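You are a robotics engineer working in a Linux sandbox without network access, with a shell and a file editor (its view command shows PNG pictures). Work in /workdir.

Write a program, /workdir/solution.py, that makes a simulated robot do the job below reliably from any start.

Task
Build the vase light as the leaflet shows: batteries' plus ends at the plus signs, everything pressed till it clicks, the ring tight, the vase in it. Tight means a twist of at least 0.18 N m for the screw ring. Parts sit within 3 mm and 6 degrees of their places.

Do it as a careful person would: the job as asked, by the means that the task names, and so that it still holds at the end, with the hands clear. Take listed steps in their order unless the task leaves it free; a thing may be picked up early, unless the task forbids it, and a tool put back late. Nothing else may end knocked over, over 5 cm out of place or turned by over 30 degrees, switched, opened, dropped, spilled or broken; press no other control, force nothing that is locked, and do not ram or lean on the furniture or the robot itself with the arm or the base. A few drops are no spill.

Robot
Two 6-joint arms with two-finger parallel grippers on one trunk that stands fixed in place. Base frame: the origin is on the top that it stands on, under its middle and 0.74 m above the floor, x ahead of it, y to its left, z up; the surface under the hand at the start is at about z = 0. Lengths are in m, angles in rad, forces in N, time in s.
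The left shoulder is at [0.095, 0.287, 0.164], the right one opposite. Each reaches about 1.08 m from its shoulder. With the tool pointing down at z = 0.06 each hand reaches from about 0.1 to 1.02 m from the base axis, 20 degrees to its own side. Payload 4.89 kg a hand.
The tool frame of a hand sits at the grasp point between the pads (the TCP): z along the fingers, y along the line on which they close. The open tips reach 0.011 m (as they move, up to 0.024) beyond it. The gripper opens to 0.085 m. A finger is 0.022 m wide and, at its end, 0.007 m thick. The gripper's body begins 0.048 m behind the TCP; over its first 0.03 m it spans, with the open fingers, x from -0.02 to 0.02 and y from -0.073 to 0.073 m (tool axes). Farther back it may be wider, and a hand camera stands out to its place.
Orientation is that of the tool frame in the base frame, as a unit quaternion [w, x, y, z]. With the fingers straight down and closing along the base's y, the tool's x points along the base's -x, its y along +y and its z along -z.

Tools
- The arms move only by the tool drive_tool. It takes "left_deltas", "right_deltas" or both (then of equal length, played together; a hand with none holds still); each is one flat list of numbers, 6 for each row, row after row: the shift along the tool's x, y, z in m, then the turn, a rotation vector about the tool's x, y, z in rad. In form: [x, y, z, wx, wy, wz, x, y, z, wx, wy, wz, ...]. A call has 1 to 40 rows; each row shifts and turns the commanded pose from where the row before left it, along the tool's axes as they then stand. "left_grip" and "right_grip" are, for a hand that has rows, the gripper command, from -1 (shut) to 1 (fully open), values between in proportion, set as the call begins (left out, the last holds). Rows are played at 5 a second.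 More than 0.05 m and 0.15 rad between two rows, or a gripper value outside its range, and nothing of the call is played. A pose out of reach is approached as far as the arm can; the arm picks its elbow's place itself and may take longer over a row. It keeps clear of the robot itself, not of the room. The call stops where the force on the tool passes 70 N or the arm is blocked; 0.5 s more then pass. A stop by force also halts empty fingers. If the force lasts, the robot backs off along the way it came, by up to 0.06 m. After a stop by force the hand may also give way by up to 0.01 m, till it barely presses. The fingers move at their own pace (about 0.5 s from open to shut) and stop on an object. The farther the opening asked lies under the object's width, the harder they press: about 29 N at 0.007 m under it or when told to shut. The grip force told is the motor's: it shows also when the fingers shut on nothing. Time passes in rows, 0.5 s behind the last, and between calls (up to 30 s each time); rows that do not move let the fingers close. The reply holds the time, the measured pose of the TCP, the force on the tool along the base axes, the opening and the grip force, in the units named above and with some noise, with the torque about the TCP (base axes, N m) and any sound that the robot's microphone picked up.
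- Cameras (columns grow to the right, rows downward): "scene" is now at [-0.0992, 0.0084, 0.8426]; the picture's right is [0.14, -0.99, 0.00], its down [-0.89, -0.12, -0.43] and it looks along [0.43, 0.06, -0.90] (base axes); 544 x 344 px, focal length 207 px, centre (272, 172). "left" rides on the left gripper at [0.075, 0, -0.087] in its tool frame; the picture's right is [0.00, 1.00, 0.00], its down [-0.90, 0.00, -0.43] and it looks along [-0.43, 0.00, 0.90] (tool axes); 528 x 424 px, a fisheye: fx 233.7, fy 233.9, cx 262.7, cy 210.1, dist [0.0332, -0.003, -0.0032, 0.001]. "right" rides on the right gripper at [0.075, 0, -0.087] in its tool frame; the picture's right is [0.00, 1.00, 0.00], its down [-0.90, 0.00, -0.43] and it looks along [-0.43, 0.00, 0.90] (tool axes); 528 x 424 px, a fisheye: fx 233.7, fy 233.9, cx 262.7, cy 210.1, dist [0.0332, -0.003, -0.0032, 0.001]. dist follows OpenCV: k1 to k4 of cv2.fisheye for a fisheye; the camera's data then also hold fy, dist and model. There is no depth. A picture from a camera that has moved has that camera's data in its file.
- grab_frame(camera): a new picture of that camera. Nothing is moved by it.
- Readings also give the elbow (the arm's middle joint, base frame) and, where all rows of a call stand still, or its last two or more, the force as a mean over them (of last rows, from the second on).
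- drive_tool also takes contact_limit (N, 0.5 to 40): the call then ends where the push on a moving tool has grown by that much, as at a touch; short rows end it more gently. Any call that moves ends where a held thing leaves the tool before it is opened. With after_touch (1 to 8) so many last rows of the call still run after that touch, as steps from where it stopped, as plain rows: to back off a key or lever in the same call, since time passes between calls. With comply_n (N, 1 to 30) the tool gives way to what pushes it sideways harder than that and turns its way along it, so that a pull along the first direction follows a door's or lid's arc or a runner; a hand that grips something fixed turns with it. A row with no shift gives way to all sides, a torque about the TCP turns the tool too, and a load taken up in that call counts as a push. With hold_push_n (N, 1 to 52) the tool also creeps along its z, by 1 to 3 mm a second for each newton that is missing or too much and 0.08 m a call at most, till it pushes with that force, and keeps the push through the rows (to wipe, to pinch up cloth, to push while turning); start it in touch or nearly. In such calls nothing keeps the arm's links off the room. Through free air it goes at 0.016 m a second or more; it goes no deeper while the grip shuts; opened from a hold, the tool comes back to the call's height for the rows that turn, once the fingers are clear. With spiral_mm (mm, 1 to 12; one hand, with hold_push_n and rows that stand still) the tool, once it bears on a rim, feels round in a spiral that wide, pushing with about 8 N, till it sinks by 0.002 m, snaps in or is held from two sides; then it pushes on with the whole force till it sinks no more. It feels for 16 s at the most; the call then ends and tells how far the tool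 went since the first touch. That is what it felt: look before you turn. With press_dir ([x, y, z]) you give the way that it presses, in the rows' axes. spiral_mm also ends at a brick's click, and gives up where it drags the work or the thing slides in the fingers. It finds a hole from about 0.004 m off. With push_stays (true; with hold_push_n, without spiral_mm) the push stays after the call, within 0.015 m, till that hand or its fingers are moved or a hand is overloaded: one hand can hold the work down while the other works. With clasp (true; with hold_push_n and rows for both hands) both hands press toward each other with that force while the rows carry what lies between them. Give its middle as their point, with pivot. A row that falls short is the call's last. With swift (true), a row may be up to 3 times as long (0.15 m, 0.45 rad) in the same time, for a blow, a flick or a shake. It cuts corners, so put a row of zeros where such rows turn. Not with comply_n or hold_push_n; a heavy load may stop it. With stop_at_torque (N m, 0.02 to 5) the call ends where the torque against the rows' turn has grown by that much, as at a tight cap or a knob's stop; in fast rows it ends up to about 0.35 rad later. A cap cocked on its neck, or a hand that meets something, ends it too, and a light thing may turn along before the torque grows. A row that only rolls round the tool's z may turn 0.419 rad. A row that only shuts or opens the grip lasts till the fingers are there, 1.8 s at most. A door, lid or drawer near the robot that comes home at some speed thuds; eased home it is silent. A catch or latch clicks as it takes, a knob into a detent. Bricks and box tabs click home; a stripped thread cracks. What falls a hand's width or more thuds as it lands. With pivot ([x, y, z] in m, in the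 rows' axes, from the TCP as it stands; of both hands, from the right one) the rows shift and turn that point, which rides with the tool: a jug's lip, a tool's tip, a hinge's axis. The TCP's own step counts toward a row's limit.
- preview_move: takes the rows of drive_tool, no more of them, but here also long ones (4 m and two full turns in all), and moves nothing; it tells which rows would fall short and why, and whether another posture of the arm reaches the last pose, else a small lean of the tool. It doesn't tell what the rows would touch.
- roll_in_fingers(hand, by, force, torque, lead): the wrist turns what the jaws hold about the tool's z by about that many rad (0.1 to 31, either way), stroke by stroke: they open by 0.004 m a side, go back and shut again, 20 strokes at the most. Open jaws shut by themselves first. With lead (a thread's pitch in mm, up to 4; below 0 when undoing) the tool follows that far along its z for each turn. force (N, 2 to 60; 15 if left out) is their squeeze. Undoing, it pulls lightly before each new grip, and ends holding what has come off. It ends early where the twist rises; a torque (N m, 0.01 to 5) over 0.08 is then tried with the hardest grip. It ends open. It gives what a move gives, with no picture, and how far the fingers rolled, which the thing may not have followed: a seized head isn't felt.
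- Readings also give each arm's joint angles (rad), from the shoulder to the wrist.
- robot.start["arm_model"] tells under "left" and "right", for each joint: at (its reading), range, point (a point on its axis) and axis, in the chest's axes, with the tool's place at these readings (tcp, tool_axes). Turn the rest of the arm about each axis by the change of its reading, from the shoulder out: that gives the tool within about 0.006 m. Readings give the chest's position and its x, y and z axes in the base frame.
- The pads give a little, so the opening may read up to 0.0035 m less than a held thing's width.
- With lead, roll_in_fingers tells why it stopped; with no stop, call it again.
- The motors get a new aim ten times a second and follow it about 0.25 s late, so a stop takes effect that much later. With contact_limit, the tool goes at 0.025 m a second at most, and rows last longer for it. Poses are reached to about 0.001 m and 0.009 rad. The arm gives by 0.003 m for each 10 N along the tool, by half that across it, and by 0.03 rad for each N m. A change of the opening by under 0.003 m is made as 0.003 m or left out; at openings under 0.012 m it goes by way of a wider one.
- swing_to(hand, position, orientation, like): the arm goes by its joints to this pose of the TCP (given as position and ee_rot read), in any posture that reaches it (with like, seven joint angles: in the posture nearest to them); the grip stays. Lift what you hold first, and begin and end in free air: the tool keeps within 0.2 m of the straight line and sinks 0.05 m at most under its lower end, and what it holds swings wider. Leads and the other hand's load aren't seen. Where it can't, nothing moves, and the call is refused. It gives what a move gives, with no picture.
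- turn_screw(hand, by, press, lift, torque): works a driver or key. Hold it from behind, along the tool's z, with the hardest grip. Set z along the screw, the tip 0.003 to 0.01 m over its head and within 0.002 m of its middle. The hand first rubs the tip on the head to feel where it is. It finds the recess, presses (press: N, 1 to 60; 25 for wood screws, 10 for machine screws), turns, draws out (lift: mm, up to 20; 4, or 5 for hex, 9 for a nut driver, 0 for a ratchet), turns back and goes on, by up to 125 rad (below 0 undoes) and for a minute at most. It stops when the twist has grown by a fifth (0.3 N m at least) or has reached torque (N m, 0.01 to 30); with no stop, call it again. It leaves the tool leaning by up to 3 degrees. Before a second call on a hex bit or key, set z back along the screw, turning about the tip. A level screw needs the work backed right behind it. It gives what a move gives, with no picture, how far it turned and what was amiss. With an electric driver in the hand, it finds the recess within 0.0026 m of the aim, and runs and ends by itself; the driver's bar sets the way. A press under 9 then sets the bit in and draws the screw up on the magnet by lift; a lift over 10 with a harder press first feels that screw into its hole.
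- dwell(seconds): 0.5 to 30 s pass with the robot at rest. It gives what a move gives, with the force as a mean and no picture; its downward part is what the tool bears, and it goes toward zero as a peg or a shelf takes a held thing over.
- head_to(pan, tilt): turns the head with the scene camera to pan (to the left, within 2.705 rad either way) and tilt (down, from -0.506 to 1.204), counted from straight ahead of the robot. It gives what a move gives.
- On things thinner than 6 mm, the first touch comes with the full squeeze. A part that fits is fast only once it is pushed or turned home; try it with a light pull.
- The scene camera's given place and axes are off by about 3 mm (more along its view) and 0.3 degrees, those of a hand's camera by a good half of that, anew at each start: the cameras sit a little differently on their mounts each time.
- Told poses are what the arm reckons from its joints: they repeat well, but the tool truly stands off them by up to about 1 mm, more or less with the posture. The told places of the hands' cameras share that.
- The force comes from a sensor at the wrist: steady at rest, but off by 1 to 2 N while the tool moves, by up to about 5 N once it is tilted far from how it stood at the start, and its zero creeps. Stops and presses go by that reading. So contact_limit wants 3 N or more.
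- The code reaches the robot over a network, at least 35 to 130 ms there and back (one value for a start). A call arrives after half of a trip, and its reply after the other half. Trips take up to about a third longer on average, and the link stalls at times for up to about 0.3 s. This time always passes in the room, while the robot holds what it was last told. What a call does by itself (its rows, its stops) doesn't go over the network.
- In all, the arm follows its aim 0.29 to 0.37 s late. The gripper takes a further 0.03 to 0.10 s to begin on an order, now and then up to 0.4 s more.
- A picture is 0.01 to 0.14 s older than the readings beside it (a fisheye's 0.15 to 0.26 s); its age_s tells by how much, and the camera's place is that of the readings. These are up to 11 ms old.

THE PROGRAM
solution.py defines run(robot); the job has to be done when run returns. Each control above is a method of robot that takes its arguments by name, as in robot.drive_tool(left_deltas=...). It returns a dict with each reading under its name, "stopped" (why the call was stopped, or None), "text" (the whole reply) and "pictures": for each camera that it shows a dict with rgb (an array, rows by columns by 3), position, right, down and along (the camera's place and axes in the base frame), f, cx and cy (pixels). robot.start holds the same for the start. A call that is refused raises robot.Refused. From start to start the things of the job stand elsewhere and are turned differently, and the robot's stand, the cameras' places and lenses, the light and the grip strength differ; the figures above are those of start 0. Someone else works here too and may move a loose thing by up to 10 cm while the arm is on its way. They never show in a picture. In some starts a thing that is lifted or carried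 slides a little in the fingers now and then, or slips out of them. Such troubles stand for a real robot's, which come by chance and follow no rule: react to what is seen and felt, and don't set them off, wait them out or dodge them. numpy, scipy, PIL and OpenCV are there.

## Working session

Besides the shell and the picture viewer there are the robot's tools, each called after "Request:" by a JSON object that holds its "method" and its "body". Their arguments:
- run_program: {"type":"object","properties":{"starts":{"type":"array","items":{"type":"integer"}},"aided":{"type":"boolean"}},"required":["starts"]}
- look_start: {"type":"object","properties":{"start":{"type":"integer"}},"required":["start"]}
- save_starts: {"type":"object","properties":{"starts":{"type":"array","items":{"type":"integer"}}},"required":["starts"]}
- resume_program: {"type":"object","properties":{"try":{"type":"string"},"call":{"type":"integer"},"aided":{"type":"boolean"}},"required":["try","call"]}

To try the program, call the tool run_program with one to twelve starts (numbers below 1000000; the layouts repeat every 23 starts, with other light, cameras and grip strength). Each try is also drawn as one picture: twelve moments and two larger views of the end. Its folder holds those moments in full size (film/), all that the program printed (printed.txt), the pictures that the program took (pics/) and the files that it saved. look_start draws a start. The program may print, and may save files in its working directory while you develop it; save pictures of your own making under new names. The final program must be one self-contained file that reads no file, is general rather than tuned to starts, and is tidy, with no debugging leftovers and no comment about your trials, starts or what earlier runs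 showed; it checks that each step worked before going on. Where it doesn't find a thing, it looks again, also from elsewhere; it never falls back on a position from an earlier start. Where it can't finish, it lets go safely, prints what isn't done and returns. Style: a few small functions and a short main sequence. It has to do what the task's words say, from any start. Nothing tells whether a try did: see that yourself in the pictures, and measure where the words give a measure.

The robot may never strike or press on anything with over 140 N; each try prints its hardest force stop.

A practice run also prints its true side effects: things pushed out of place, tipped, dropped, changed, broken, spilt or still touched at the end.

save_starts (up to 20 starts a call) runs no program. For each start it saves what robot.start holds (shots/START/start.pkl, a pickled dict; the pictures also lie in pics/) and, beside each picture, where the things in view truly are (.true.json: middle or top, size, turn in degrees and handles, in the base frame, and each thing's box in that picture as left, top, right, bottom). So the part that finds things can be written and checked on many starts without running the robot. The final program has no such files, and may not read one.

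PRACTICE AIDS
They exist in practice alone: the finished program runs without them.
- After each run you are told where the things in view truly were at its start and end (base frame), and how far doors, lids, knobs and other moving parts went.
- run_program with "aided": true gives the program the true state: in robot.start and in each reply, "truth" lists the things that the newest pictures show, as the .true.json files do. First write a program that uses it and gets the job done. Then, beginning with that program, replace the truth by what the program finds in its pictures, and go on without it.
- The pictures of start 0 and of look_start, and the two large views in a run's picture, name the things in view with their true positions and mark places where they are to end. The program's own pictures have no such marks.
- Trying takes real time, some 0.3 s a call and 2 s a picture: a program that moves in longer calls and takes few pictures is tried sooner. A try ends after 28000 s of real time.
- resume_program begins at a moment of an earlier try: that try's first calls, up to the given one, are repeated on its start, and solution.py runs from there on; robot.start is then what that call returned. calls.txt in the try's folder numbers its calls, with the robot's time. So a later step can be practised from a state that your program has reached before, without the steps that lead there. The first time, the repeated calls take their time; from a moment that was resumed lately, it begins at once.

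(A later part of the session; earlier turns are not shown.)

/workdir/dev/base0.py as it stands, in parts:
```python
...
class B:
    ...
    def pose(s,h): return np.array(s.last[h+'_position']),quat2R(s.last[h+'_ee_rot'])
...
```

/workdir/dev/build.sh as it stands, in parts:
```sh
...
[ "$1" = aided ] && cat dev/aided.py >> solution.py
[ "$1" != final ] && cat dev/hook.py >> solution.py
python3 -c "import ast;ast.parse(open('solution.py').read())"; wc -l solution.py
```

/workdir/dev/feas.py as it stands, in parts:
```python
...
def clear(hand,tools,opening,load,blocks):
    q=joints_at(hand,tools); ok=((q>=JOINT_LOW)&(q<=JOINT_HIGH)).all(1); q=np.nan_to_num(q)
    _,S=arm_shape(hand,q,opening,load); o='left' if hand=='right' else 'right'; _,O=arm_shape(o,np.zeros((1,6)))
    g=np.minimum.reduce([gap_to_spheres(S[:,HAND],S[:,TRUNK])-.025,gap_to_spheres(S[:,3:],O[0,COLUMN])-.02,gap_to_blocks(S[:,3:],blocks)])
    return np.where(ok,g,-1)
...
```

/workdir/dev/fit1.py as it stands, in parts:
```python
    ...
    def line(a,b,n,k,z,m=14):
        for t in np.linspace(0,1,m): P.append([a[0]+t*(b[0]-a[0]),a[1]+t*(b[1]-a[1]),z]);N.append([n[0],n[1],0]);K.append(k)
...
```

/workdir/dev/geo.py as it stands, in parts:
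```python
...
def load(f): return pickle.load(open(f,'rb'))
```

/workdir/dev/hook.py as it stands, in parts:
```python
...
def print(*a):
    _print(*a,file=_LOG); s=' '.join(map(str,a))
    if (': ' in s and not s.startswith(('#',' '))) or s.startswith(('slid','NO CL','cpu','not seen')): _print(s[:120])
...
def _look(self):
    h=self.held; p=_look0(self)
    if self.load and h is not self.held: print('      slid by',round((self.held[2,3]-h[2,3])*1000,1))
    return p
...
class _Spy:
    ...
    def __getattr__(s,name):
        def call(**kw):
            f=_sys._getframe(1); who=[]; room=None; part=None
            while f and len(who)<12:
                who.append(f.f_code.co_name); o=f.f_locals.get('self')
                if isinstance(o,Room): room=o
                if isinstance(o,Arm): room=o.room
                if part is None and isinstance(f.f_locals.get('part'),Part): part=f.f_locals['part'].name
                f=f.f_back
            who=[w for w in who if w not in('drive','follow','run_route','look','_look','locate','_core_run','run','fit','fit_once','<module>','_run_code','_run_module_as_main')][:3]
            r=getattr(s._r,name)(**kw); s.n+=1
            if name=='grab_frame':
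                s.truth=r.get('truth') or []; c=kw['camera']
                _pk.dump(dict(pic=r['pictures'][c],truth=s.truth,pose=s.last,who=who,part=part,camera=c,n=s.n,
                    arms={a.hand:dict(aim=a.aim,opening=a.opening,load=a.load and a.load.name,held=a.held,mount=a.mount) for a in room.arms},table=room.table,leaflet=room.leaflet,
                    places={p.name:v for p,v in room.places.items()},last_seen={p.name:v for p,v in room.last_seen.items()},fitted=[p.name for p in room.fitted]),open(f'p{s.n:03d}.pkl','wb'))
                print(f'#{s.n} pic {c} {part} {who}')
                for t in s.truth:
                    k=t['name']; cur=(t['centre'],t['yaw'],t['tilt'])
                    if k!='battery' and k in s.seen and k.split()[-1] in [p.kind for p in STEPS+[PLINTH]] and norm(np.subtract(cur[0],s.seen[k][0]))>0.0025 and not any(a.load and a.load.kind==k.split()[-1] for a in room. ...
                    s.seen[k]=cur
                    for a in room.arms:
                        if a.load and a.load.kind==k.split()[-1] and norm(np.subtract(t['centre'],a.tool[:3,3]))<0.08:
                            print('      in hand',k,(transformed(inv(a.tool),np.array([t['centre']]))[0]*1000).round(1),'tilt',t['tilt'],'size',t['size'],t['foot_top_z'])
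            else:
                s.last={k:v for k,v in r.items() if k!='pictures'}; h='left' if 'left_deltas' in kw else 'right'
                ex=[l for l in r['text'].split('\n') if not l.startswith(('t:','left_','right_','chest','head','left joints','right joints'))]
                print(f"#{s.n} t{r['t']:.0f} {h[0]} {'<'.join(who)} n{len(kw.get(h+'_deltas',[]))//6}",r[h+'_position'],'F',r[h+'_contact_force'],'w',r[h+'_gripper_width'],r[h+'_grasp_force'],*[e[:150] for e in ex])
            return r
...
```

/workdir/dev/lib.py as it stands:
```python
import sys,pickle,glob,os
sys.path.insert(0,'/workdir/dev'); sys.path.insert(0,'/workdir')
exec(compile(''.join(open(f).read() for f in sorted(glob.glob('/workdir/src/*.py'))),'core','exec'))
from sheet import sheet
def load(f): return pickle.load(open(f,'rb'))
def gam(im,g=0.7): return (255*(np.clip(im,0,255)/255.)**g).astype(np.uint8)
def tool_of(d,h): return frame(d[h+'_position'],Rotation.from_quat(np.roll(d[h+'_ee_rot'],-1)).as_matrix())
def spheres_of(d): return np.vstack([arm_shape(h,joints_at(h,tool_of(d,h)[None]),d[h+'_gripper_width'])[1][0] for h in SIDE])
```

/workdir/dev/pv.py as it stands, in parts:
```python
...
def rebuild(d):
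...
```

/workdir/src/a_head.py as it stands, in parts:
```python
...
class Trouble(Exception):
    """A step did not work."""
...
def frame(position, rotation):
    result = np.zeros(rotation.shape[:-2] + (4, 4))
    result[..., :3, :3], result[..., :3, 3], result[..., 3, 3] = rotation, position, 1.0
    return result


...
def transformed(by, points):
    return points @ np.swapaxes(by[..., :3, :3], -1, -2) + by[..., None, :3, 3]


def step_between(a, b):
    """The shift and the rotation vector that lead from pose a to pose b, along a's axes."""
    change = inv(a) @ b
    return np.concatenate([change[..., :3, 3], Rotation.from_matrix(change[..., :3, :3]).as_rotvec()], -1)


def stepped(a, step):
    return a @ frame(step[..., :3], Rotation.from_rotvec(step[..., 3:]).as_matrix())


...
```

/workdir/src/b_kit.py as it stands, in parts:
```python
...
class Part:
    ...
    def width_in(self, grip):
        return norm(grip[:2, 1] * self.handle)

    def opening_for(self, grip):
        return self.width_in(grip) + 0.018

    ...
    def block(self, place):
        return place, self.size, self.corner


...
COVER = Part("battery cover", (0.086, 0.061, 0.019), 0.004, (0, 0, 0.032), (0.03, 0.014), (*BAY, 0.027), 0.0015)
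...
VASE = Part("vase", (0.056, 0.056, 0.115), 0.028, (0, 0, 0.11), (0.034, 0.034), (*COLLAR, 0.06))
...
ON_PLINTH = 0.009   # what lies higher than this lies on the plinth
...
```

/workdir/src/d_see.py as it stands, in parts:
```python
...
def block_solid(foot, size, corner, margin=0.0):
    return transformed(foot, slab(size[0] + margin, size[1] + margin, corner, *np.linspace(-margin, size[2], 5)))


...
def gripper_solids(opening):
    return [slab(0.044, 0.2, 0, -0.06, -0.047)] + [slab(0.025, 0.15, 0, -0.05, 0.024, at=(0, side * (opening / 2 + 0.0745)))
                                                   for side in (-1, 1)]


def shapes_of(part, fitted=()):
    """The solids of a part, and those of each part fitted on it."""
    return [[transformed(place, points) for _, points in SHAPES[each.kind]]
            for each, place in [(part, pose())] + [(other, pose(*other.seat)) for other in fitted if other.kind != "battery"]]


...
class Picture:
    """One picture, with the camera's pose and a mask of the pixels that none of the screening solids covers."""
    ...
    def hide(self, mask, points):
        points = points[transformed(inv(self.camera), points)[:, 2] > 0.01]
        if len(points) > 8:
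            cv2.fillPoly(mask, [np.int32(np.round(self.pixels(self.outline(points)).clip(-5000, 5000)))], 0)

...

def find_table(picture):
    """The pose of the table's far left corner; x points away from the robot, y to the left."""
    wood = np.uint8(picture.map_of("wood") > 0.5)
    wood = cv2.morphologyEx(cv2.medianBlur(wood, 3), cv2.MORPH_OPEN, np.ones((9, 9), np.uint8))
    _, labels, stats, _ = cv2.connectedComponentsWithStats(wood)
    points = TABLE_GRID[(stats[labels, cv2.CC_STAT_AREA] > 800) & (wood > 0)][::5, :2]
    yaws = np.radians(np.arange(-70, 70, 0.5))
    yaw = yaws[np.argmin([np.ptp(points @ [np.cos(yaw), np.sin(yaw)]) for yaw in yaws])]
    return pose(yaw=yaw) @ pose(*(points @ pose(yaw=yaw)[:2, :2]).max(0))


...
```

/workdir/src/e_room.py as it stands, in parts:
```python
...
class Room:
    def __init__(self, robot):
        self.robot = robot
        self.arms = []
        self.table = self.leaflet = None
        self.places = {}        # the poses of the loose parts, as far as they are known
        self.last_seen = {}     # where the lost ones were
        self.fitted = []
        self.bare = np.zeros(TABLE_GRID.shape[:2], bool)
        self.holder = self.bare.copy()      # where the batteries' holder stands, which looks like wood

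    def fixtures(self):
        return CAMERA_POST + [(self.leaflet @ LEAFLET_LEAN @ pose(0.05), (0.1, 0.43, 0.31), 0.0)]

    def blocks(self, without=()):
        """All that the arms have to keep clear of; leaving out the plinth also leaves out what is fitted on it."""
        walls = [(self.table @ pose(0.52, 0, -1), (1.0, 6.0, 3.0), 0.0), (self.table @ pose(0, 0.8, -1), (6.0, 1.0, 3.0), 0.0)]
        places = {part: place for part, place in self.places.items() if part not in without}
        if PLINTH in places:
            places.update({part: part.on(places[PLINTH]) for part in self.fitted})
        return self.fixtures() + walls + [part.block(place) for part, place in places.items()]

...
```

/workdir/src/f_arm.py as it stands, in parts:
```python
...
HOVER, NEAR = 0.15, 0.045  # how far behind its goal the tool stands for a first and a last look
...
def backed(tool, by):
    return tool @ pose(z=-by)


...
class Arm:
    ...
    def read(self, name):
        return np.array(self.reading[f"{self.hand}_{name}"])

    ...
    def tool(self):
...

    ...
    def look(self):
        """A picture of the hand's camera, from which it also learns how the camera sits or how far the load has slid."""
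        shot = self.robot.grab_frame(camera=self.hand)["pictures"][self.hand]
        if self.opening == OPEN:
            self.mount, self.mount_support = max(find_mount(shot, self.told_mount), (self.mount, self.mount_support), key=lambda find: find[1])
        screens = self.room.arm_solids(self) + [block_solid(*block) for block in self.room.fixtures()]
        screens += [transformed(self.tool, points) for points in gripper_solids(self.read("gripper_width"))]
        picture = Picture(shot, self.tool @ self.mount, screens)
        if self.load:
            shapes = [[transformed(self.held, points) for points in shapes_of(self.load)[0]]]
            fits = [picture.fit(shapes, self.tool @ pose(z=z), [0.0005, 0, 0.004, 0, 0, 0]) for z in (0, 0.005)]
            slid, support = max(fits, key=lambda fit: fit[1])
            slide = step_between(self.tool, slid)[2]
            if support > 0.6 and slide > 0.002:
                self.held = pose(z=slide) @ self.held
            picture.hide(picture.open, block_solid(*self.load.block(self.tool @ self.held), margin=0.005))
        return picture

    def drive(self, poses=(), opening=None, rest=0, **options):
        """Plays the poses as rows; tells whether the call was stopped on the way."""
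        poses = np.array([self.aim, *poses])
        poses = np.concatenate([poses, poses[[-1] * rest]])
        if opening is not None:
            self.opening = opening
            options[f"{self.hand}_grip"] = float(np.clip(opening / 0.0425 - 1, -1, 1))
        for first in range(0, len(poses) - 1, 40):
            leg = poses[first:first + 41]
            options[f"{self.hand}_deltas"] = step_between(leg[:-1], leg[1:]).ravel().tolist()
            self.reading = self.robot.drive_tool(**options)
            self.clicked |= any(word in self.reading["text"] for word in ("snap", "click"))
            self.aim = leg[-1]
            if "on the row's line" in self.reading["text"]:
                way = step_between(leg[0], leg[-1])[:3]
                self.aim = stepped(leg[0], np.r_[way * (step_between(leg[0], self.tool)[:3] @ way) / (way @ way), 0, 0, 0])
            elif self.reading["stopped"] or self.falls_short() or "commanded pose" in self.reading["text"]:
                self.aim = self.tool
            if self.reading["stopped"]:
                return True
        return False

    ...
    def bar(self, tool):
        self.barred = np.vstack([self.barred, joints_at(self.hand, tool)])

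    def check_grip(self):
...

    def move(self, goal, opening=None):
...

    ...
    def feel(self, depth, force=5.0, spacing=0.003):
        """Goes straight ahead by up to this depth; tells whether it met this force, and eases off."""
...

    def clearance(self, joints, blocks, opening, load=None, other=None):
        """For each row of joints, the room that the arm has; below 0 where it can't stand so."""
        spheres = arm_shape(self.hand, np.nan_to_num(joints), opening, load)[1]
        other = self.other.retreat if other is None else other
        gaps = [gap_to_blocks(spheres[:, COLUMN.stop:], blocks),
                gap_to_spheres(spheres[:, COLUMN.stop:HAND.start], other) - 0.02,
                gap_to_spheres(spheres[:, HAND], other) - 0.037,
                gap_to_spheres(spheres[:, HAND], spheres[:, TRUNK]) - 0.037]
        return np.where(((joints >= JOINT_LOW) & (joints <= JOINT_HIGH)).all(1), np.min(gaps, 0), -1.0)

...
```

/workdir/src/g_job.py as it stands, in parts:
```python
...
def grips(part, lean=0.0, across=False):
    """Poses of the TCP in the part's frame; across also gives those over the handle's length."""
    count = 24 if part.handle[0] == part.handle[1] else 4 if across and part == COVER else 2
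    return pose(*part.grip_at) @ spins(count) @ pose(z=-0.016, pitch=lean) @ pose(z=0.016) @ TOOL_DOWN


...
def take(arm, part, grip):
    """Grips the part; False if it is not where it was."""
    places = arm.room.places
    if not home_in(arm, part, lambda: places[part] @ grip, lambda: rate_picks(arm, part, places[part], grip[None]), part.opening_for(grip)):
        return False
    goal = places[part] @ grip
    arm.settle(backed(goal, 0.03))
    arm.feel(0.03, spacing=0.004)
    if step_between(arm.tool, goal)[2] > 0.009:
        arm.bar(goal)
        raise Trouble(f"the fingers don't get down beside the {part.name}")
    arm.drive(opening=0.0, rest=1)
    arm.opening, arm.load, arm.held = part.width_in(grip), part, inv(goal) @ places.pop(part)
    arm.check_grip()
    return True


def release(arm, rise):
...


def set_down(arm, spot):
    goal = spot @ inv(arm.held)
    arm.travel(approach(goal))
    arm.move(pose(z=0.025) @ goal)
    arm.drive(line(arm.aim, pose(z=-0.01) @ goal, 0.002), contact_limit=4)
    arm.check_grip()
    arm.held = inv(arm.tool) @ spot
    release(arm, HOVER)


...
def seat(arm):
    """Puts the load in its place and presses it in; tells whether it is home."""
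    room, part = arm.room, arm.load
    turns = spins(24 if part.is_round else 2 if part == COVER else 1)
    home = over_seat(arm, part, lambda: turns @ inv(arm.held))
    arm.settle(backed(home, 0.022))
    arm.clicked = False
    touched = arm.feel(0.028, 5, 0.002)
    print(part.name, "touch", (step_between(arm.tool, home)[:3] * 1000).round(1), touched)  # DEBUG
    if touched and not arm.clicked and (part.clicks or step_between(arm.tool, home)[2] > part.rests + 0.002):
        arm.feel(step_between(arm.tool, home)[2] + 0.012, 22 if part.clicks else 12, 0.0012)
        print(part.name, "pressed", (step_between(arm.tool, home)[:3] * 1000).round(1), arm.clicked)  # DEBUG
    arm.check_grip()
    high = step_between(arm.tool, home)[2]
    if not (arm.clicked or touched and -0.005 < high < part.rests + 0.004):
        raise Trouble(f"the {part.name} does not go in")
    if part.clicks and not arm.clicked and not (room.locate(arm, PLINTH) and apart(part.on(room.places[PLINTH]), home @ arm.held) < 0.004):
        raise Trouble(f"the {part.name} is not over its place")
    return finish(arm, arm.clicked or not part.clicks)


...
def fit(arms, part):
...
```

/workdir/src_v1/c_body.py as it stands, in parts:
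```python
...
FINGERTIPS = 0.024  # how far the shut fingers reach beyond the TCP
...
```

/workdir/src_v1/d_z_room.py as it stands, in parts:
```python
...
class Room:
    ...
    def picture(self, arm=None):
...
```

```bash
cd /workdir; cat > dev/lg.sh <<'EOF'
#!/bin/bash
# lg.sh run from to
awk -v a=$2 -v b=$3 '/^#[0-9]+ /{n=substr($1,2)+0} n>=a&&n<=b' /workdir/runs/*$1/log.txt | sed 's/; the commanded pose.*//; s/^ *//; s/, /,/g' | cut -c1-${4:-175}
EOF
bash dev/lg.sh 022_start232 26 62; echo; grep -n -B22 "vase does not" runs/022_start236/log.txt | grep -E "seen|in hand|pic|touch|slid" | cut -c1-170; bash dev/lg.sh 022_start231 9 26 | grep -v "^#.* t"
```

```text
#26 t37 l move<settle<seat n3 [0.2466,-0.0604,0.0617] F [0.1,-0.2,0.1] w 0.0139 41.1
#27 t40 l feel<seat n14 [0.2467,-0.0605,0.0441] F [0.0,0.5,-1.5] w 0.0139 40.9 stopped in row 11 (left hand): the force on the tool changed by as much as was asked
first battery touch [0.  0.4 4.1] True
#28 t44 l feel<seat n14 [0.2465,-0.0607,0.0399] F [0.4,0.7,1.7] w 0.0139 40.7 heard: snap stopped in row 14 (left hand): the force on the tool changed by as much as was asked
first battery pressed [ 0.1  0.6 -0.1] True
#29 t45 l release<finish<seat n1 [0.2464,-0.0608,0.0397] F [0.1,0.0,-0.4] w 0.0197 0.1
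#30 t47 l move<release<finish n6 [0.2466,-0.0605,0.1892] F [0.5,0.4,-0.3] w 0.0197 0.0
#31 t48 l move<rise<back_off n3 [0.2466,-0.0604,0.1989] F [0.4,0.3,-0.5] w 0.0197 0.0
#32 t58 l stand_aside<travel<home_in n40 [-0.3912,0.7545,0.2449] F [0.5,0.5,0.5] w 0.0197 0.0
#33 t59 l stand_aside<travel<home_in n3 [-0.4242,0.7345,0.2302] F [0.7,0.6,0.0] w 0.0197 0.0
#34 t65 r travel<home_in<take n25 [0.173,0.2112,0.1882] F [-0.7,-0.9,0.4] w 0.0316 0.1
#35 pic right second battery ['is_there','home_in','take']
seen cov(0.7 -1.8 -179.7d) bat(-0.1 2.0 0.6d)
#36 t66 r move<home_in<take n5 [0.1728,0.2129,0.0832] F [-1.4,0.0,0.7] w 0.0316 0.1
#37 pic right second battery ['is_there','home_in','take']
seen cov(1.0 -1.1 -180.0d) bat(0.2 1.0 0.4d)
#38 t68 r move<home_in<take n4 [0.2128,0.2184,0.0829] F [-1.6,-0.5,-0.1] w 0.0316 0.0
#39 t70 r move<settle<take n3 [0.2124,0.2181,0.0679] F [-1.0,0.6,0.8] w 0.0316 0.0
#40 t71 r move<settle<take n3 [0.2146,0.217,0.0679] F [-1.6,-0.6,0.9] w 0.0316 0.1
#41 t72 r move<settle<take n3 [0.2134,0.2172,0.0676] F [-0.5,0.1,0.6] w 0.0316 0.1
#42 t74 r feel<take<fetch n8 [0.2136,0.2174,0.0381] F [-1.2,-1.0,0.6] w 0.0316 0.0
#43 t76 r take<fetch n1 [0.2136,0.2174,0.0381] F [-0.8,-1.4,0.8] w 0.0139 40.6
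#44 t77 r move<fetch n6 [0.2146,0.217,0.1883] F [-0.9,-0.5,-1.5] w 0.0139 40.7
#45 t80 r travel<home_in<over_seat n13 [0.2071,-0.016,0.1955] F [-1.1,0.0,0.6] w 0.0 32.6 heard: thud stopped in row 11 (right hand): the held thing left the tool
second battery: the second battery is not in the fingers
#46 t81 r move<rise<back_off n3 [0.2072,-0.0163,0.1997] F [-0.5,-0.5,-0.4] w 0.0 33.1
#47 t83 r travel<look_at<search n5 [0.187,0.018,0.2997] F [-0.2,-1.0,0.4] w 0.0853 0.1
#48 pic right second battery ['look_at','search']
seen pli(-1.5 -2.4 -0.3d) vas(-0.6 -0.9) cov(-0.6 -2.3 -180.0d) kno(3.6 2.3) bat+NEW[0.162 0.208 0.008](-3.4 -0.7 -179.2d)
#49 t86 r travel<home_in<take n9 [0.1437,0.2436,0.1856] F [-0.6,-0.7,0.8] w 0.0325 0.0
#50 pic right second battery ['is_there','home_in','take']
seen cov(0.8 -2.2 -179.7d) bat(-0.3 -0.9 -179.9d) kno(2.2 1.1)
#51 t88 r move<home_in<take n5 [0.1432,0.2463,0.081] F [0.0,-0.8,0.7] w 0.0325 0.0
#52 pic right second battery ['is_there','home_in','take']
seen bat(0.7 -0.6 -179.7d)
#53 t90 r move<home_in<take n3 [0.1603,0.2122,0.0727] F [-0.5,0.0,0.0] w 0.0325 0.0
#54 t91 r move<settle<take n3 [0.1603,0.2117,0.0577] F [-1.2,-0.8,1.3] w 0.0325 0.0
#55 t93 r feel<take<fetch n8 [0.1605,0.212,0.0349] F [-1.7,-0.9,1.4] w 0.0325 0.1 stopped in row 8 (right hand): the force on the tool changed by as much as was asked
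#56 t94 r take<fetch n1 [0.1609,0.2125,0.0384] F [0.0,-0.7,8.3] w 0.0 30.2
second battery: the second battery is not in the fingers
#57 t96 r move<rise<back_off n7 [0.1608,0.2115,0.2003] F [-0.6,-0.4,0.7] w 0.0 30.6
#58 t98 r travel<look_at<search n5 [0.1411,0.2472,0.3] F [-0.6,-0.2,-0.3] w 0.0847 0.0
#59 pic right second battery ['look_at','search']
seen cov(0.8 -2.3 -179.8d) kno(2.3 1.1) bat+NEW[0.162 0.213 0.008](1.0 -0.8 179.7d)
#60 t100 r travel<home_in<take n5 [0.1449,0.249,0.1855] F [-0.9,-0.6,0.5] w 0.0316 0.1
#61 pic right second battery ['is_there','home_in','take']
seen cov(0.9 -2.2 -179.8d) bat(0.3 -1.2 -180.0d) kno(1.8 0.7)
#62 t102 r move<home_in<take n5 [0.146,0.2487,0.0807] F [-0.7,-0.4,0.6] w 0.0316 0.1

364-#276 pic right plinth ['is_there', 'home_in', 'over_seat']
365-      in hand orange bud vase [ 2.   3.9 52.6] tilt 4 size [0.056, 0.056, 0.115] [0.206, 0.326]
366-      seen pli(0.7 -1.1 -0.3d)
368-#278 pic right plinth ['is_there', 'home_in', 'over_seat']
369-      in hand orange bud vase [ 1.5  3.7 53. ] tilt 4 size [0.056, 0.056, 0.115] [0.101, 0.221]
370-      seen pli(0.4 -0.9 -0.3d)
375-vase touch [-0.2  0.1  8.1] True
382-#287 pic right plinth ['is_there', 'home_in', 'over_seat']
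383-      in hand orange bud vase [ 1.3  4.1 52.7] tilt 4 size [0.056, 0.056, 0.115] [0.206, 0.326]
384-      seen pli(0.7 -0.8 -0.4d)
386-#289 pic right plinth ['is_there', 'home_in', 'over_seat']
387-      in hand orange bud vase [ 1.2  4.  53. ] tilt 4 size [0.056, 0.056, 0.115] [0.101, 0.221]
388-      seen pli(0.6 -0.4 -0.4d)
393-vase touch [-0.1 -0.   8.2] True
#9 pic left first battery ['is_there','home_in','take']
seen bat(-0.9 0.0 -0.6d) bat(-0.2 0.0 -0.3d) kno(-0.8 -0.0)
#11 pic left first battery ['is_there','home_in','take']
seen bat(0.2 -0.1 -0.1d) bat(0.8 -0.4 -0.2d) kno(-0.2 0.3)
#21 pic left plinth ['is_there','home_in','over_seat']
in hand battery [-0.8 -0.4 20.4] tilt 11 size [0.014,0.05,0.014] [0.16,0.177]
seen pli(0.4 -1.0 -0.3d) bat(-0.1 -3.2 1.8d) puc(1.0 -2.2) cap(1.8 1.1) kno(0.0 -2.1)
#23 pic left plinth ['is_there','home_in','over_seat']
in hand battery [-0.4 -0.1 20.7] tilt 11 size [0.014,0.05,0.014] [0.055,0.072]
seen pli(0.4 -0.9 -0.4d) kno(0.4 -1.9)
```

```bash
cd /workdir; bash dev/lg.sh 022_start236 258 322 150 | grep -v "stand_aside"; grep -h "in hand orange" runs/0*/log.txt | awk '{print $(NF-7)}' | sort | uniq -c
```

```text
#258 t481 r move<settle<seat n3 [0.2716,0.3899,0.0779] F [0.1,1.5,0.6] w 0.0215 35.7
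#259 t483 r move<settle<seat n3 [0.2716,0.3899,0.0778] F [-0.2,1.9,0.4] w 0.0215 35.5
#260 t486 r feel<seat n14 [0.2721,0.3906,0.0584] F [-0.7,1.5,1.4] w 0.0215 36.0 stopped in row 12 (right hand): the force on the tool changed by as mu
dimmer knob touch [-0.4  0.3  2.4] True
#261 t489 r feel<seat n13 [0.272,0.3907,0.0569] F [-0.8,1.2,0.8] w 0.0215 35.7 heard: snap stopped in row 13 (right hand): the force on the tool chang
dimmer knob pressed [-0.3  0.4  0.9] True
#262 t490 r release<finish<seat n1 [0.2721,0.3907,0.0568] F [-0.1,1.6,0.2] w 0.0335 0.1
#263 t492 r move<release<finish n6 [0.2718,0.3907,0.2067] F [0.2,1.2,0.5] w 0.0335 0.1
#264 t496 r travel<home_in<take n17 [0.2138,0.0574,0.2601] F [0.6,1.8,0.1] w 0.0525 0.0
#265 pic right vase ['is_there','home_in','take']
moved dimmer knob ([0.236,0.377,0.082],-119.0,0) -> ([0.272,0.391,0.039],-118.0,0)
seen vas(-0.5 1.1)
#266 t498 r move<home_in<take n5 [0.2143,0.0592,0.155] F [-0.5,0.8,0.5] w 0.0525 0.1
#267 pic right vase ['is_there','home_in','take']
seen vas(-0.2 1.0)
#268 t500 r move<home_in<take n4 [0.2147,0.0194,0.1549] F [-0.5,1.9,0.4] w 0.0525 0.1
#269 t502 r move<settle<take n3 [0.2145,0.0189,0.1395] F [-0.1,1.5,0.5] w 0.0525 0.0
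#270 t503 r move<settle<take n3 [0.2131,0.0182,0.1399] F [0.3,1.5,0.0] w 0.0525 0.1
#271 t504 r move<settle<take n3 [0.2126,0.0192,0.1396] F [0.2,1.6,0.2] w 0.0525 0.1
#272 t507 r feel<take<fetch n8 [0.2127,0.0195,0.1096] F [-0.2,1.8,-0.2] w 0.0525 0.0
#273 t509 r take<fetch n1 [0.2126,0.0195,0.1098] F [-0.1,1.6,-0.3] w 0.0348 35.6
#274 t510 r move<fetch n6 [0.2124,0.0189,0.2594] F [-0.3,1.2,-1.3] w 0.0348 35.2
#275 t515 r travel<home_in<over_seat n17 [0.2225,0.3091,0.3186] F [-0.2,1.1,-0.4] w 0.0345 34.3
#276 pic right plinth ['is_there','home_in','over_seat']
in hand orange bud vase [ 2.   3.9 52.6] tilt 4 size [0.056,0.056,0.115] [0.206,0.326]
seen pli(0.7 -1.1 -0.3d)
#277 t517 r move<home_in<over_seat n5 [0.222,0.3091,0.214] F [0.3,1.1,-1.1] w 0.0345 33.2
#278 pic right plinth ['is_there','home_in','over_seat']
in hand orange bud vase [ 1.5  3.7 53. ] tilt 4 size [0.056,0.056,0.115] [0.101,0.221]
seen pli(0.4 -0.9 -0.3d)
#279 t519 r move<home_in<over_seat n4 [0.2598,0.324,0.2139] F [-0.8,1.0,-0.4] w 0.0345 33.5
#280 t520 r move<settle<seat n3 [0.2599,0.3235,0.1908] F [-0.5,1.6,-0.1] w 0.0345 34.2
#281 t522 r move<settle<seat n3 [0.2589,0.3236,0.1907] F [-0.6,1.2,-0.7] w 0.0345 33.8
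#282 t524 r feel<seat n15 [0.2591,0.3235,0.1774] F [-0.6,1.2,0.8] w 0.0345 33.4 stopped in row 9 (right hand): the force on the tool changed by as muc
vase touch [-0.2  0.1  8.1] True
#283 t526 r feel<seat n17 [0.2584,0.324,0.1772] F [-0.5,1.2,1.4] w 0.034 33.6 stopped in row 8 (right hand): the force on the tool changed by as much 
vase pressed [0.2 0.8 7.9] False
vase: the vase does not go in
#284 t528 r move<rise<back_off n3 [0.2588,0.3234,0.2] F [-0.2,1.3,-0.5] w 0.034 33.7
#286 t531 r travel<home_in<over_seat n5 [0.2201,0.32,0.3187] F [-0.3,0.9,-1.0] w 0.034 33.7
#287 pic right plinth ['is_there','home_in','over_seat']
in hand orange bud vase [ 1.3  4.1 52.7] tilt 4 size [0.056,0.056,0.115] [0.206,0.326]
seen pli(0.7 -0.8 -0.4d)
#288 t534 r move<home_in<over_seat n5 [0.2203,0.3192,0.214] F [-0.2,1.1,-0.4] w 0.034 33.2
#289 pic right plinth ['is_there','home_in','over_seat']
in hand orange bud vase [ 1.2  4.  53. ] tilt 4 size [0.056,0.056,0.115] [0.101,0.221]
seen pli(0.6 -0.4 -0.4d)
#290 t535 r move<home_in<over_seat n4 [0.2599,0.3232,0.2139] F [-0.8,0.9,-0.3] w 0.034 33.8
#291 t537 r move<settle<seat n3 [0.26,0.3236,0.1909] F [0.4,1.2,-0.4] w 0.034 33.1
#292 t538 r move<settle<seat n3 [0.259,0.3231,0.191] F [-0.3,0.8,0.3] w 0.034 33.2
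#293 t541 r feel<seat n15 [0.2592,0.3228,0.1775] F [0.2,1.6,1.0] w 0.034 33.7 stopped in row 10 (right hand): the force on the tool changed by as much
vase touch [-0.1 -0.   8.2] True
#294 t543 r feel<seat n17 [0.2587,0.3236,0.1773] F [-0.6,1.9,2.0] w 0.034 33.7 stopped in row 8 (right hand): the force on the tool changed by as much
vase pressed [0.3 0.8 8. ] False
vase: the vase does not go in
#295 t544 r move<rise<back_off n3 [0.2595,0.3228,0.1994] F [-0.7,1.5,-0.6] w 0.034 33.5
#297 t549 r travel<set_down<put_back n7 [0.1537,0.2619,0.2592] F [-0.4,1.4,-0.6] w 0.034 33.0
#298 t551 r move<set_down<put_back n6 [0.1537,0.2613,0.1343] F [-0.1,0.8,-0.7] w 0.034 33.1
#299 t554 r set_down<put_back n18 [0.1546,0.262,0.1161] F [0.1,1.2,0.9] w 0.034 33.5 stopped in row 12 (right hand): the force on the tool changed by 
#300 t555 r release<set_down<put_back n1 [0.1546,0.2619,0.116] F [0.1,0.8,0.3] w 0.046 0.1
#301 t557 r move<release<set_down n6 [0.1533,0.262,0.2661] F [-0.2,1.1,-0.3] w 0.046 0.0
#303 t562 r travel<home_in<take n15 [0.126,0.2912,0.2597] F [0.2,1.4,0.7] w 0.052 0.1
#304 pic right vase ['is_there','home_in','take']
moved orange bud vase ([0.222,0.315,0.161],22.0,4) -> ([0.167,0.25,0.058],58.0,0)
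seen pli(-0.3 -0.6 -0.4d) vas+MOVED[ 0.167  0.25  -0.   ](0.0 0.5)
#305 t564 r move<home_in<take n5 [0.1402,0.28,0.1549] F [0.0,1.6,1.0] w 0.052 0.0
#306 pic right vase ['is_there','home_in','take']
seen pli(-0.3 -1.3 -0.3d) vas(0.1 1.0)
#307 t566 r move<home_in<take n3 [0.1675,0.2513,0.1553] F [-0.6,1.5,0.6] w 0.052 0.0
#308 t567 r move<settle<take n3 [0.1672,0.2511,0.1401] F [-0.1,1.3,0.2] w 0.052 0.0
#309 t569 r move<settle<take n3 [0.1662,0.2505,0.14] F [-0.5,1.1,0.5] w 0.052 0.0
#310 t571 r feel<take<fetch n8 [0.1661,0.2506,0.11] F [-0.7,1.1,0.6] w 0.052 0.1
#311 t572 r take<fetch n1 [0.1661,0.2506,0.1102] F [-0.7,0.8,0.8] w 0.034 35.6
#312 t574 r move<fetch n6 [0.166,0.2502,0.2597] F [-0.3,0.7,-1.3] w 0.034 35.9
#313 t576 r travel<home_in<over_seat n6 [0.2231,0.3417,0.3192] F [-0.2,0.9,0.1] w 0.034 35.5
#314 pic right plinth ['is_there','home_in','over_seat']
in hand orange bud vase [ 0.7  0.2 52.2] tilt 0 size [0.056,0.056,0.115] [0.209,0.324]
seen pli(0.3 -0.7 -0.3d)
#315 t578 r move<home_in<over_seat n5 [0.2234,0.3399,0.2139] F [-0.5,1.3,0.1] w 0.034 35.9
#316 pic right plinth ['is_there','home_in','over_seat']
in hand orange bud vase [ 1.4  0.  52.9] tilt 0 size [0.056,0.056,0.115] [0.104,0.219]
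seen pli(0.2 -0.8 -0.4d)
#317 t580 r move<home_in<over_seat n3 [0.2593,0.3238,0.2144] F [-0.5,2.1,-0.4] w 0.034 36.0
#318 t581 r move<settle<seat n3 [0.2595,0.3239,0.1912] F [0.1,1.3,-0.2] w 0.034 36.0
#319 t583 r move<settle<seat n3 [0.2595,0.3239,0.1912] F [-0.1,1.3,0.1] w 0.034 35.7
#320 t584 r move<settle<seat n3 [0.2595,0.3239,0.1912] F [-0.1,1.4,-0.2] w 0.034 35.8
#321 t587 r feel<seat n14 [0.2591,0.3233,0.1704] F [-0.8,0.9,0.8] w 0.034 36.3 stopped in row 13 (right hand): the force on the tool changed by as muc
vase touch [ 0.  -0.1  1.1] True
#322 t588 r release<finish<seat n1 [0.2591,0.3233,0.1704] F [-0.2,1.2,0.6] w 0.046 0.1
     32 tilt
```

```bash
cd /workdir; python3 dev/pv.py 022_start236 278 304 306; python3 - <<'EOF'
import pickle
for n in (278,289,304):
    d=pickle.load(open(f'/workdir/runs/022_start236/p{n}.pkl','rb')); print([(t['name'],t['centre'],t['tilt']) for t in d['truth']])
EOF
grep -E "^#(29[4-9]|30[0-2]) " runs/022_start236/log.txt | cut -c1-330
```

```text
278 ['pli v0.88 s0.82 l0.89'] ['plinth']
304 ['pli v1.00 s0.79 l0.83', 'vas v1.00 s0.61 l0.72'] ['plinth', 'vase']
306 ['pli v1.00 s0.75 l0.78', 'vas v1.00 s0.56 l0.66'] ['plinth', 'vase']
[('walnut plinth', [0.303, 0.368, 0.021], 0), ('diffuser cap', [0.26, 0.323, 0.049], 0), ('orange bud vase', [0.225, 0.306, 0.161], 4), ('battery cover', [0.352, 0.389, 0.037], 0), ('lamp puck', [0.259, 0.323, 0.042], 0), ('screw ring', [0.259, 0.323, 0.052], 0), ('dimmer knob', [0.272, 0.391, 0.039], 0), ('cell holder', [0.313, 0.64, 0.006], 0), ('leaflet', [0.621, 0.272, 0.133], 0)]
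[('walnut plinth', [0.303, 0.368, 0.021], 0), ('diffuser cap', [0.26, 0.323, 0.049], 0), ('orange bud vase', [0.222, 0.315, 0.161], 4), ('battery cover', [0.352, 0.389, 0.037], 0), ('lamp puck', [0.259, 0.323, 0.042], 0), ('screw ring', [0.259, 0.323, 0.052], 0), ('dimmer knob', [0.272, 0.391, 0.039], 0), ('cell holder', [0.313, 0.64, 0.006], 0), ('leaflet', [0.621, 0.272, 0.133], 0)]
[('walnut plinth', [0.303, 0.368, 0.021], 0), ('diffuser cap', [0.26, 0.323, 0.049], 0), ('orange bud vase', [0.167, 0.25, 0.058], 0), ('battery cover', [0.352, 0.389, 0.037], 0), ('lamp puck', [0.259, 0.323, 0.042], 0), ('screw ring', [0.259, 0.323, 0.052], 0), ('dimmer knob', [0.272, 0.391, 0.039], 0)]
#294 t543 r feel<seat n17 [0.2587, 0.3236, 0.1773] F [-0.6, 1.9, 2.0] w 0.034 33.7 stopped in row 8 (right hand): the force on the tool changed by as much as was asked; the commanded pose now lies on the row's line, as far along as t
#295 t544 r move<rise<back_off n3 [0.2595, 0.3228, 0.1994] F [-0.7, 1.5, -0.6] w 0.034 33.5
#296 t547 l stand_aside<travel<set_down n3 [-0.4248, 0.7368, 0.2301] F [1.0, -0.3, 0.6] w 0.0328 0.1
#297 t549 r travel<set_down<put_back n7 [0.1537, 0.2619, 0.2592] F [-0.4, 1.4, -0.6] w 0.034 33.0
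#298 t551 r move<set_down<put_back n6 [0.1537, 0.2613, 0.1343] F [-0.1, 0.8, -0.7] w 0.034 33.1
#299 t554 r set_down<put_back n18 [0.1546, 0.262, 0.1161] F [0.1, 1.2, 0.9] w 0.034 33.5 stopped in row 12 (right hand): the force on the tool changed by as much as was asked; the commanded pose now lies on the row's line, as far along as 
#300 t555 r release<set_down<put_back n1 [0.1546, 0.2619, 0.116] F [0.1, 0.8, 0.3] w 0.046 0.1
#301 t557 r move<release<set_down n6 [0.1533, 0.262, 0.2661] F [-0.2, 1.1, -0.3] w 0.046 0.0
#302 t558 l stand_aside<travel<home_in n3 [-0.4248, 0.7368, 0.2301] F [0.6, -0.1, 0.7] w 0.0328 0.1
```

View /tmp/a.png

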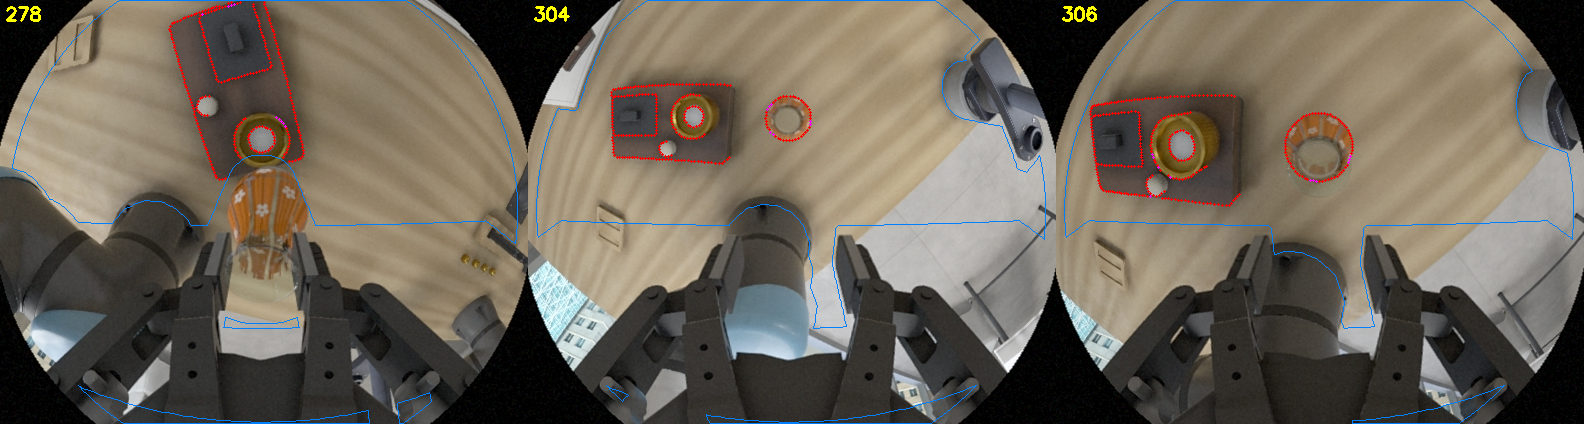

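```bash
cd /workdir; cat > dev/t.py <<'EOF'
from pv import *
for f in sorted(glob.glob('/workdir/runs/02[12]*/p*.pkl')):
    d=load(f)
    if d['camera']=='scene' or d['arms'][d['camera']]['load']!='vase': continue
    room,arm=rebuild(d); P=Picture(d['pic'],arm.tool@arm.mount,[transformed(arm.tool,p) for p in gripper_solids(.034)])
    t=[t for t in d['truth'] if 'vase' in t['name']][0]; c=(transformed(inv(arm.tool),np.array([t['centre']]))[0]*1000).round(1)
    shapes=[[transformed(arm.held,s) for s in shapes_of(VASE)[0]]]; o=[]
    for give in ([0.0005,0,0.004,0.04,0,0],[0.0005,0,0.004,0.04,0.02,0]):
        S,sup=max([P.fit(shapes,arm.tool@pose(z=z),give) for z in (0,.005)],key=lambda f:f[1])
        o+=[(transformed(inv(arm.tool)@S@arm.held,np.array([[0,0,.0575]]))[0]*1000).round(1),round(sup,2)]
    print(f[14:-4],c,*o)
EOF
python3 dev/t.py
```

```text
021_start230/p186 [ 0.  -0.4 51.9] [-0.3 -0.2 52.3] 0.81 [-0.3 -0.2 52.4] 0.78
021_start230/p188 [ 0.3 -0.6 52.5] [-0.3 -0.2 52.7] 0.74 [-0.3 -0.2 52.7] 0.74
022_start231/p211 [-0.1  1.3 52.3] [ 0.3 -0.3 51.6] 0.86 [ 0.4 -0.3 51.5] 0.89
022_start231/p213 [-0.   1.  51.6] [ 0.3 -0.3 51.9] 0.8 [ 0.3 -0.3 51.8] 0.84
022_start233/p212 [ 0.4  0.1 53.2] [ 0.3 -0.1 52.9] 0.75 [ 0.3 -0.1 52.9] 0.76
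022_start233/p214 [ 1.4 -0.1 53. ] [ 0.2 -0.  53.3] 0.71 [ 0.3 -0.1 53.2] 0.69
022_start234/p212 [ 1.2  0.6 51.6] [ 0.7  0.3 51.7] 0.84 [ 0.8  0.3 51.5] 0.84
022_start234/p214 [ 1.   0.3 51. ] [ 0.6  0.3 51.7] 0.79 [ 0.7  0.3 51.4] 0.8
022_start235/p242 [ 1.  0. 52.] [ 0.6  0.3 52.6] 0.63 [ 0.8  0.2 52.2] 0.67
022_start235/p244 [ 1.3  0.7 52.2] [ 0.2 -0.3 54. ] 0.61 [ 0.3 -0.4 53.9] 0.62
022_start236/p276 [ 2.   3.9 52.6] [ 1.   3.4 53.2] 0.77 [ 1.1  3.4 52.6] 0.77
022_start236/p278 [ 1.5  3.7 53. ] [-0.   3.4 51.4] 0.6 [-0.   3.4 51.6] 0.55
022_start236/p287 [ 1.3  4.1 52.7] [ 0.9  3.8 52.7] 0.76 [ 1.2  3.7 52.1] 0.81
022_start236/p289 [ 1.2  4.  53. ] [ 0.2  4.  53.1] 0.59 [-2.9  2.2 63.8] 0.63
022_start236/p314 [ 0.7  0.2 52.2] [ 0.5 -0.1 52.6] 0.78 [ 0.6 -0.1 52.5] 0.75
022_start236/p316 [ 1.4  0.  52.9] [ 0.4 -0.  53.3] 0.68 [ 0.2  0.1 53.5] 0.6
```

```bash
cd /workdir; python3 - <<'EOF'
s=open('src/f_arm.py').read()
a=s.index("        if self.load:\n            shapes"); b=s.index("    def drive(self")
s=s[:a]+'''        if self.load:
            self.held = find_load(picture, self.load, self.tool, self.held)
            picture.hide(picture.open, block_solid(*self.load.block(self.tool @ self.held), margin=0.005))
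        return picture

'''+s[b:]
s=s.replace('''    def clearance(self''','''    def lower(self, goal):
        """Feels its way ahead to the goal, where a touch has to be felt twice; tells whether there was one."""
        return all(self.feel(step_between(self.aim, goal)[2]) and step_between(self.tool, goal)[2] > 0.002 for _ in range(2))

    def clearance(self''')
open('src/f_arm.py','w').write(s)
s=open('src/d_see.py').read()
s=s.replace('''def find_table(''','''def find_load(picture, part, tool, held):
    """The pose of a held part in the tool's frame, now that it may have slid down or, if it is the vase, tipped."""
    shapes = [[transformed(held, points) for points in shapes_of(part)[0]]]
    fits = [picture.fit(shapes, tool @ pose(z=z), [0.0005, 0, 0.004, 0.04 * (part == VASE), 0, 0]) for z in (0, 0.005)]
    moved, support = max(fits, key=lambda fit: fit[1])
    step = step_between(tool, moved)
    return stepped(pose(), step * (abs(step) > [1, 1, 0.0025, 0.012, 1, 1]) * (support > 0.58)) @ held


def find_table(''')
open('src/d_see.py','w').write(s)
s=open('src/b_kit.py').read()
s=s.replace("self.width_in(grip) + 0.018","self.width_in(grip) + 0.013")
open('src/b_kit.py','w').write(s)
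s=open('src/e_room.py').read()
s=s.replace('''        self.fitted = []
''','''        self.fitted = []
        self.snags = []         # blocks where a fingertip ran into something
''')
s=s.replace("self.fixtures() + walls + [","self.fixtures() + walls + self.snags + [")
open('src/e_room.py','w').write(s)
s=open('src/g_job.py').read()
s=s.replace("4 if across and part == COVER else 2","4 if across else 2")
a=s.index("    arm.feel(0.03, spacing=0.004)"); b=s.index("    arm.drive(opening=0.0, rest=1)\n    arm.opening, arm.load")
s=s[:a]+'''    touched = arm.lower(goal)
    if step_between(arm.tool, goal)[2] > 0.003 + 0.013 * norm(goal[:2, 2]) + 0.003 * (places[part][2, 3] > ON_PLINTH):
        arm.bar(goal)
        tips = [arm.tool @ pose(0, side * (arm.opening / 2 + 0.004), FINGERTIPS) for side in (-1, 1)]
        arm.room.snags += [(tip, (0.01, 0.002, 0.002), 0.0) for tip in tips if touched]
        raise Trouble(f"the fingers don't get down beside the {part.name}")
'''+s[b:]
s=s.replace('''    arm.check_grip()
    return True
''','''    arm.check_grip()
    arm.room.snags.clear()
    return True
''')
s=s.replace('''    arm.move(pose(z=0.025) @ goal)
    arm.drive(line(arm.aim, pose(z=-0.006) @ goal, 0.002), contact_limit=4)
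'''.replace("-0.006","-0.01"),'''    arm.move(backed(goal, 0.02))
    arm.lower(backed(goal, -0.012))
''')
s=s.replace("22 if part.clicks else 12, 0.0012","22 if part.clicks else 6 if part == VASE else 12, 0.0012")
s=s.replace('''    arm.held = inv(arm.tool) @ spot
    release(arm, HOVER)''','''    arm.held = inv(arm.tool) @ frame((arm.tool @ arm.held)[:3, 3] * [1, 1, 0], spot[:3, :3])
    release(arm, HOVER)''')
open('src/g_job.py','w').write(s)
s=open('dev/hook.py').read()
s=s.replace("if self.load and h is not self.held: print('      slid by',round((self.held[2,3]-h[2,3])*1000,1))","if self.load and norm(h-self.held)>1e-4: print('      slid by',round((self.held[2,3]-h[2,3])*1000,1),round((self.held[1,3]-h[1,3])*1000) or '')")
s=s.replace("('drive',","('is_there','<genexpr>','drive',")
open('dev/hook.py','w').write(s)
EOF
bash dev/build.sh spy
```

```text
1347 solution.py
```

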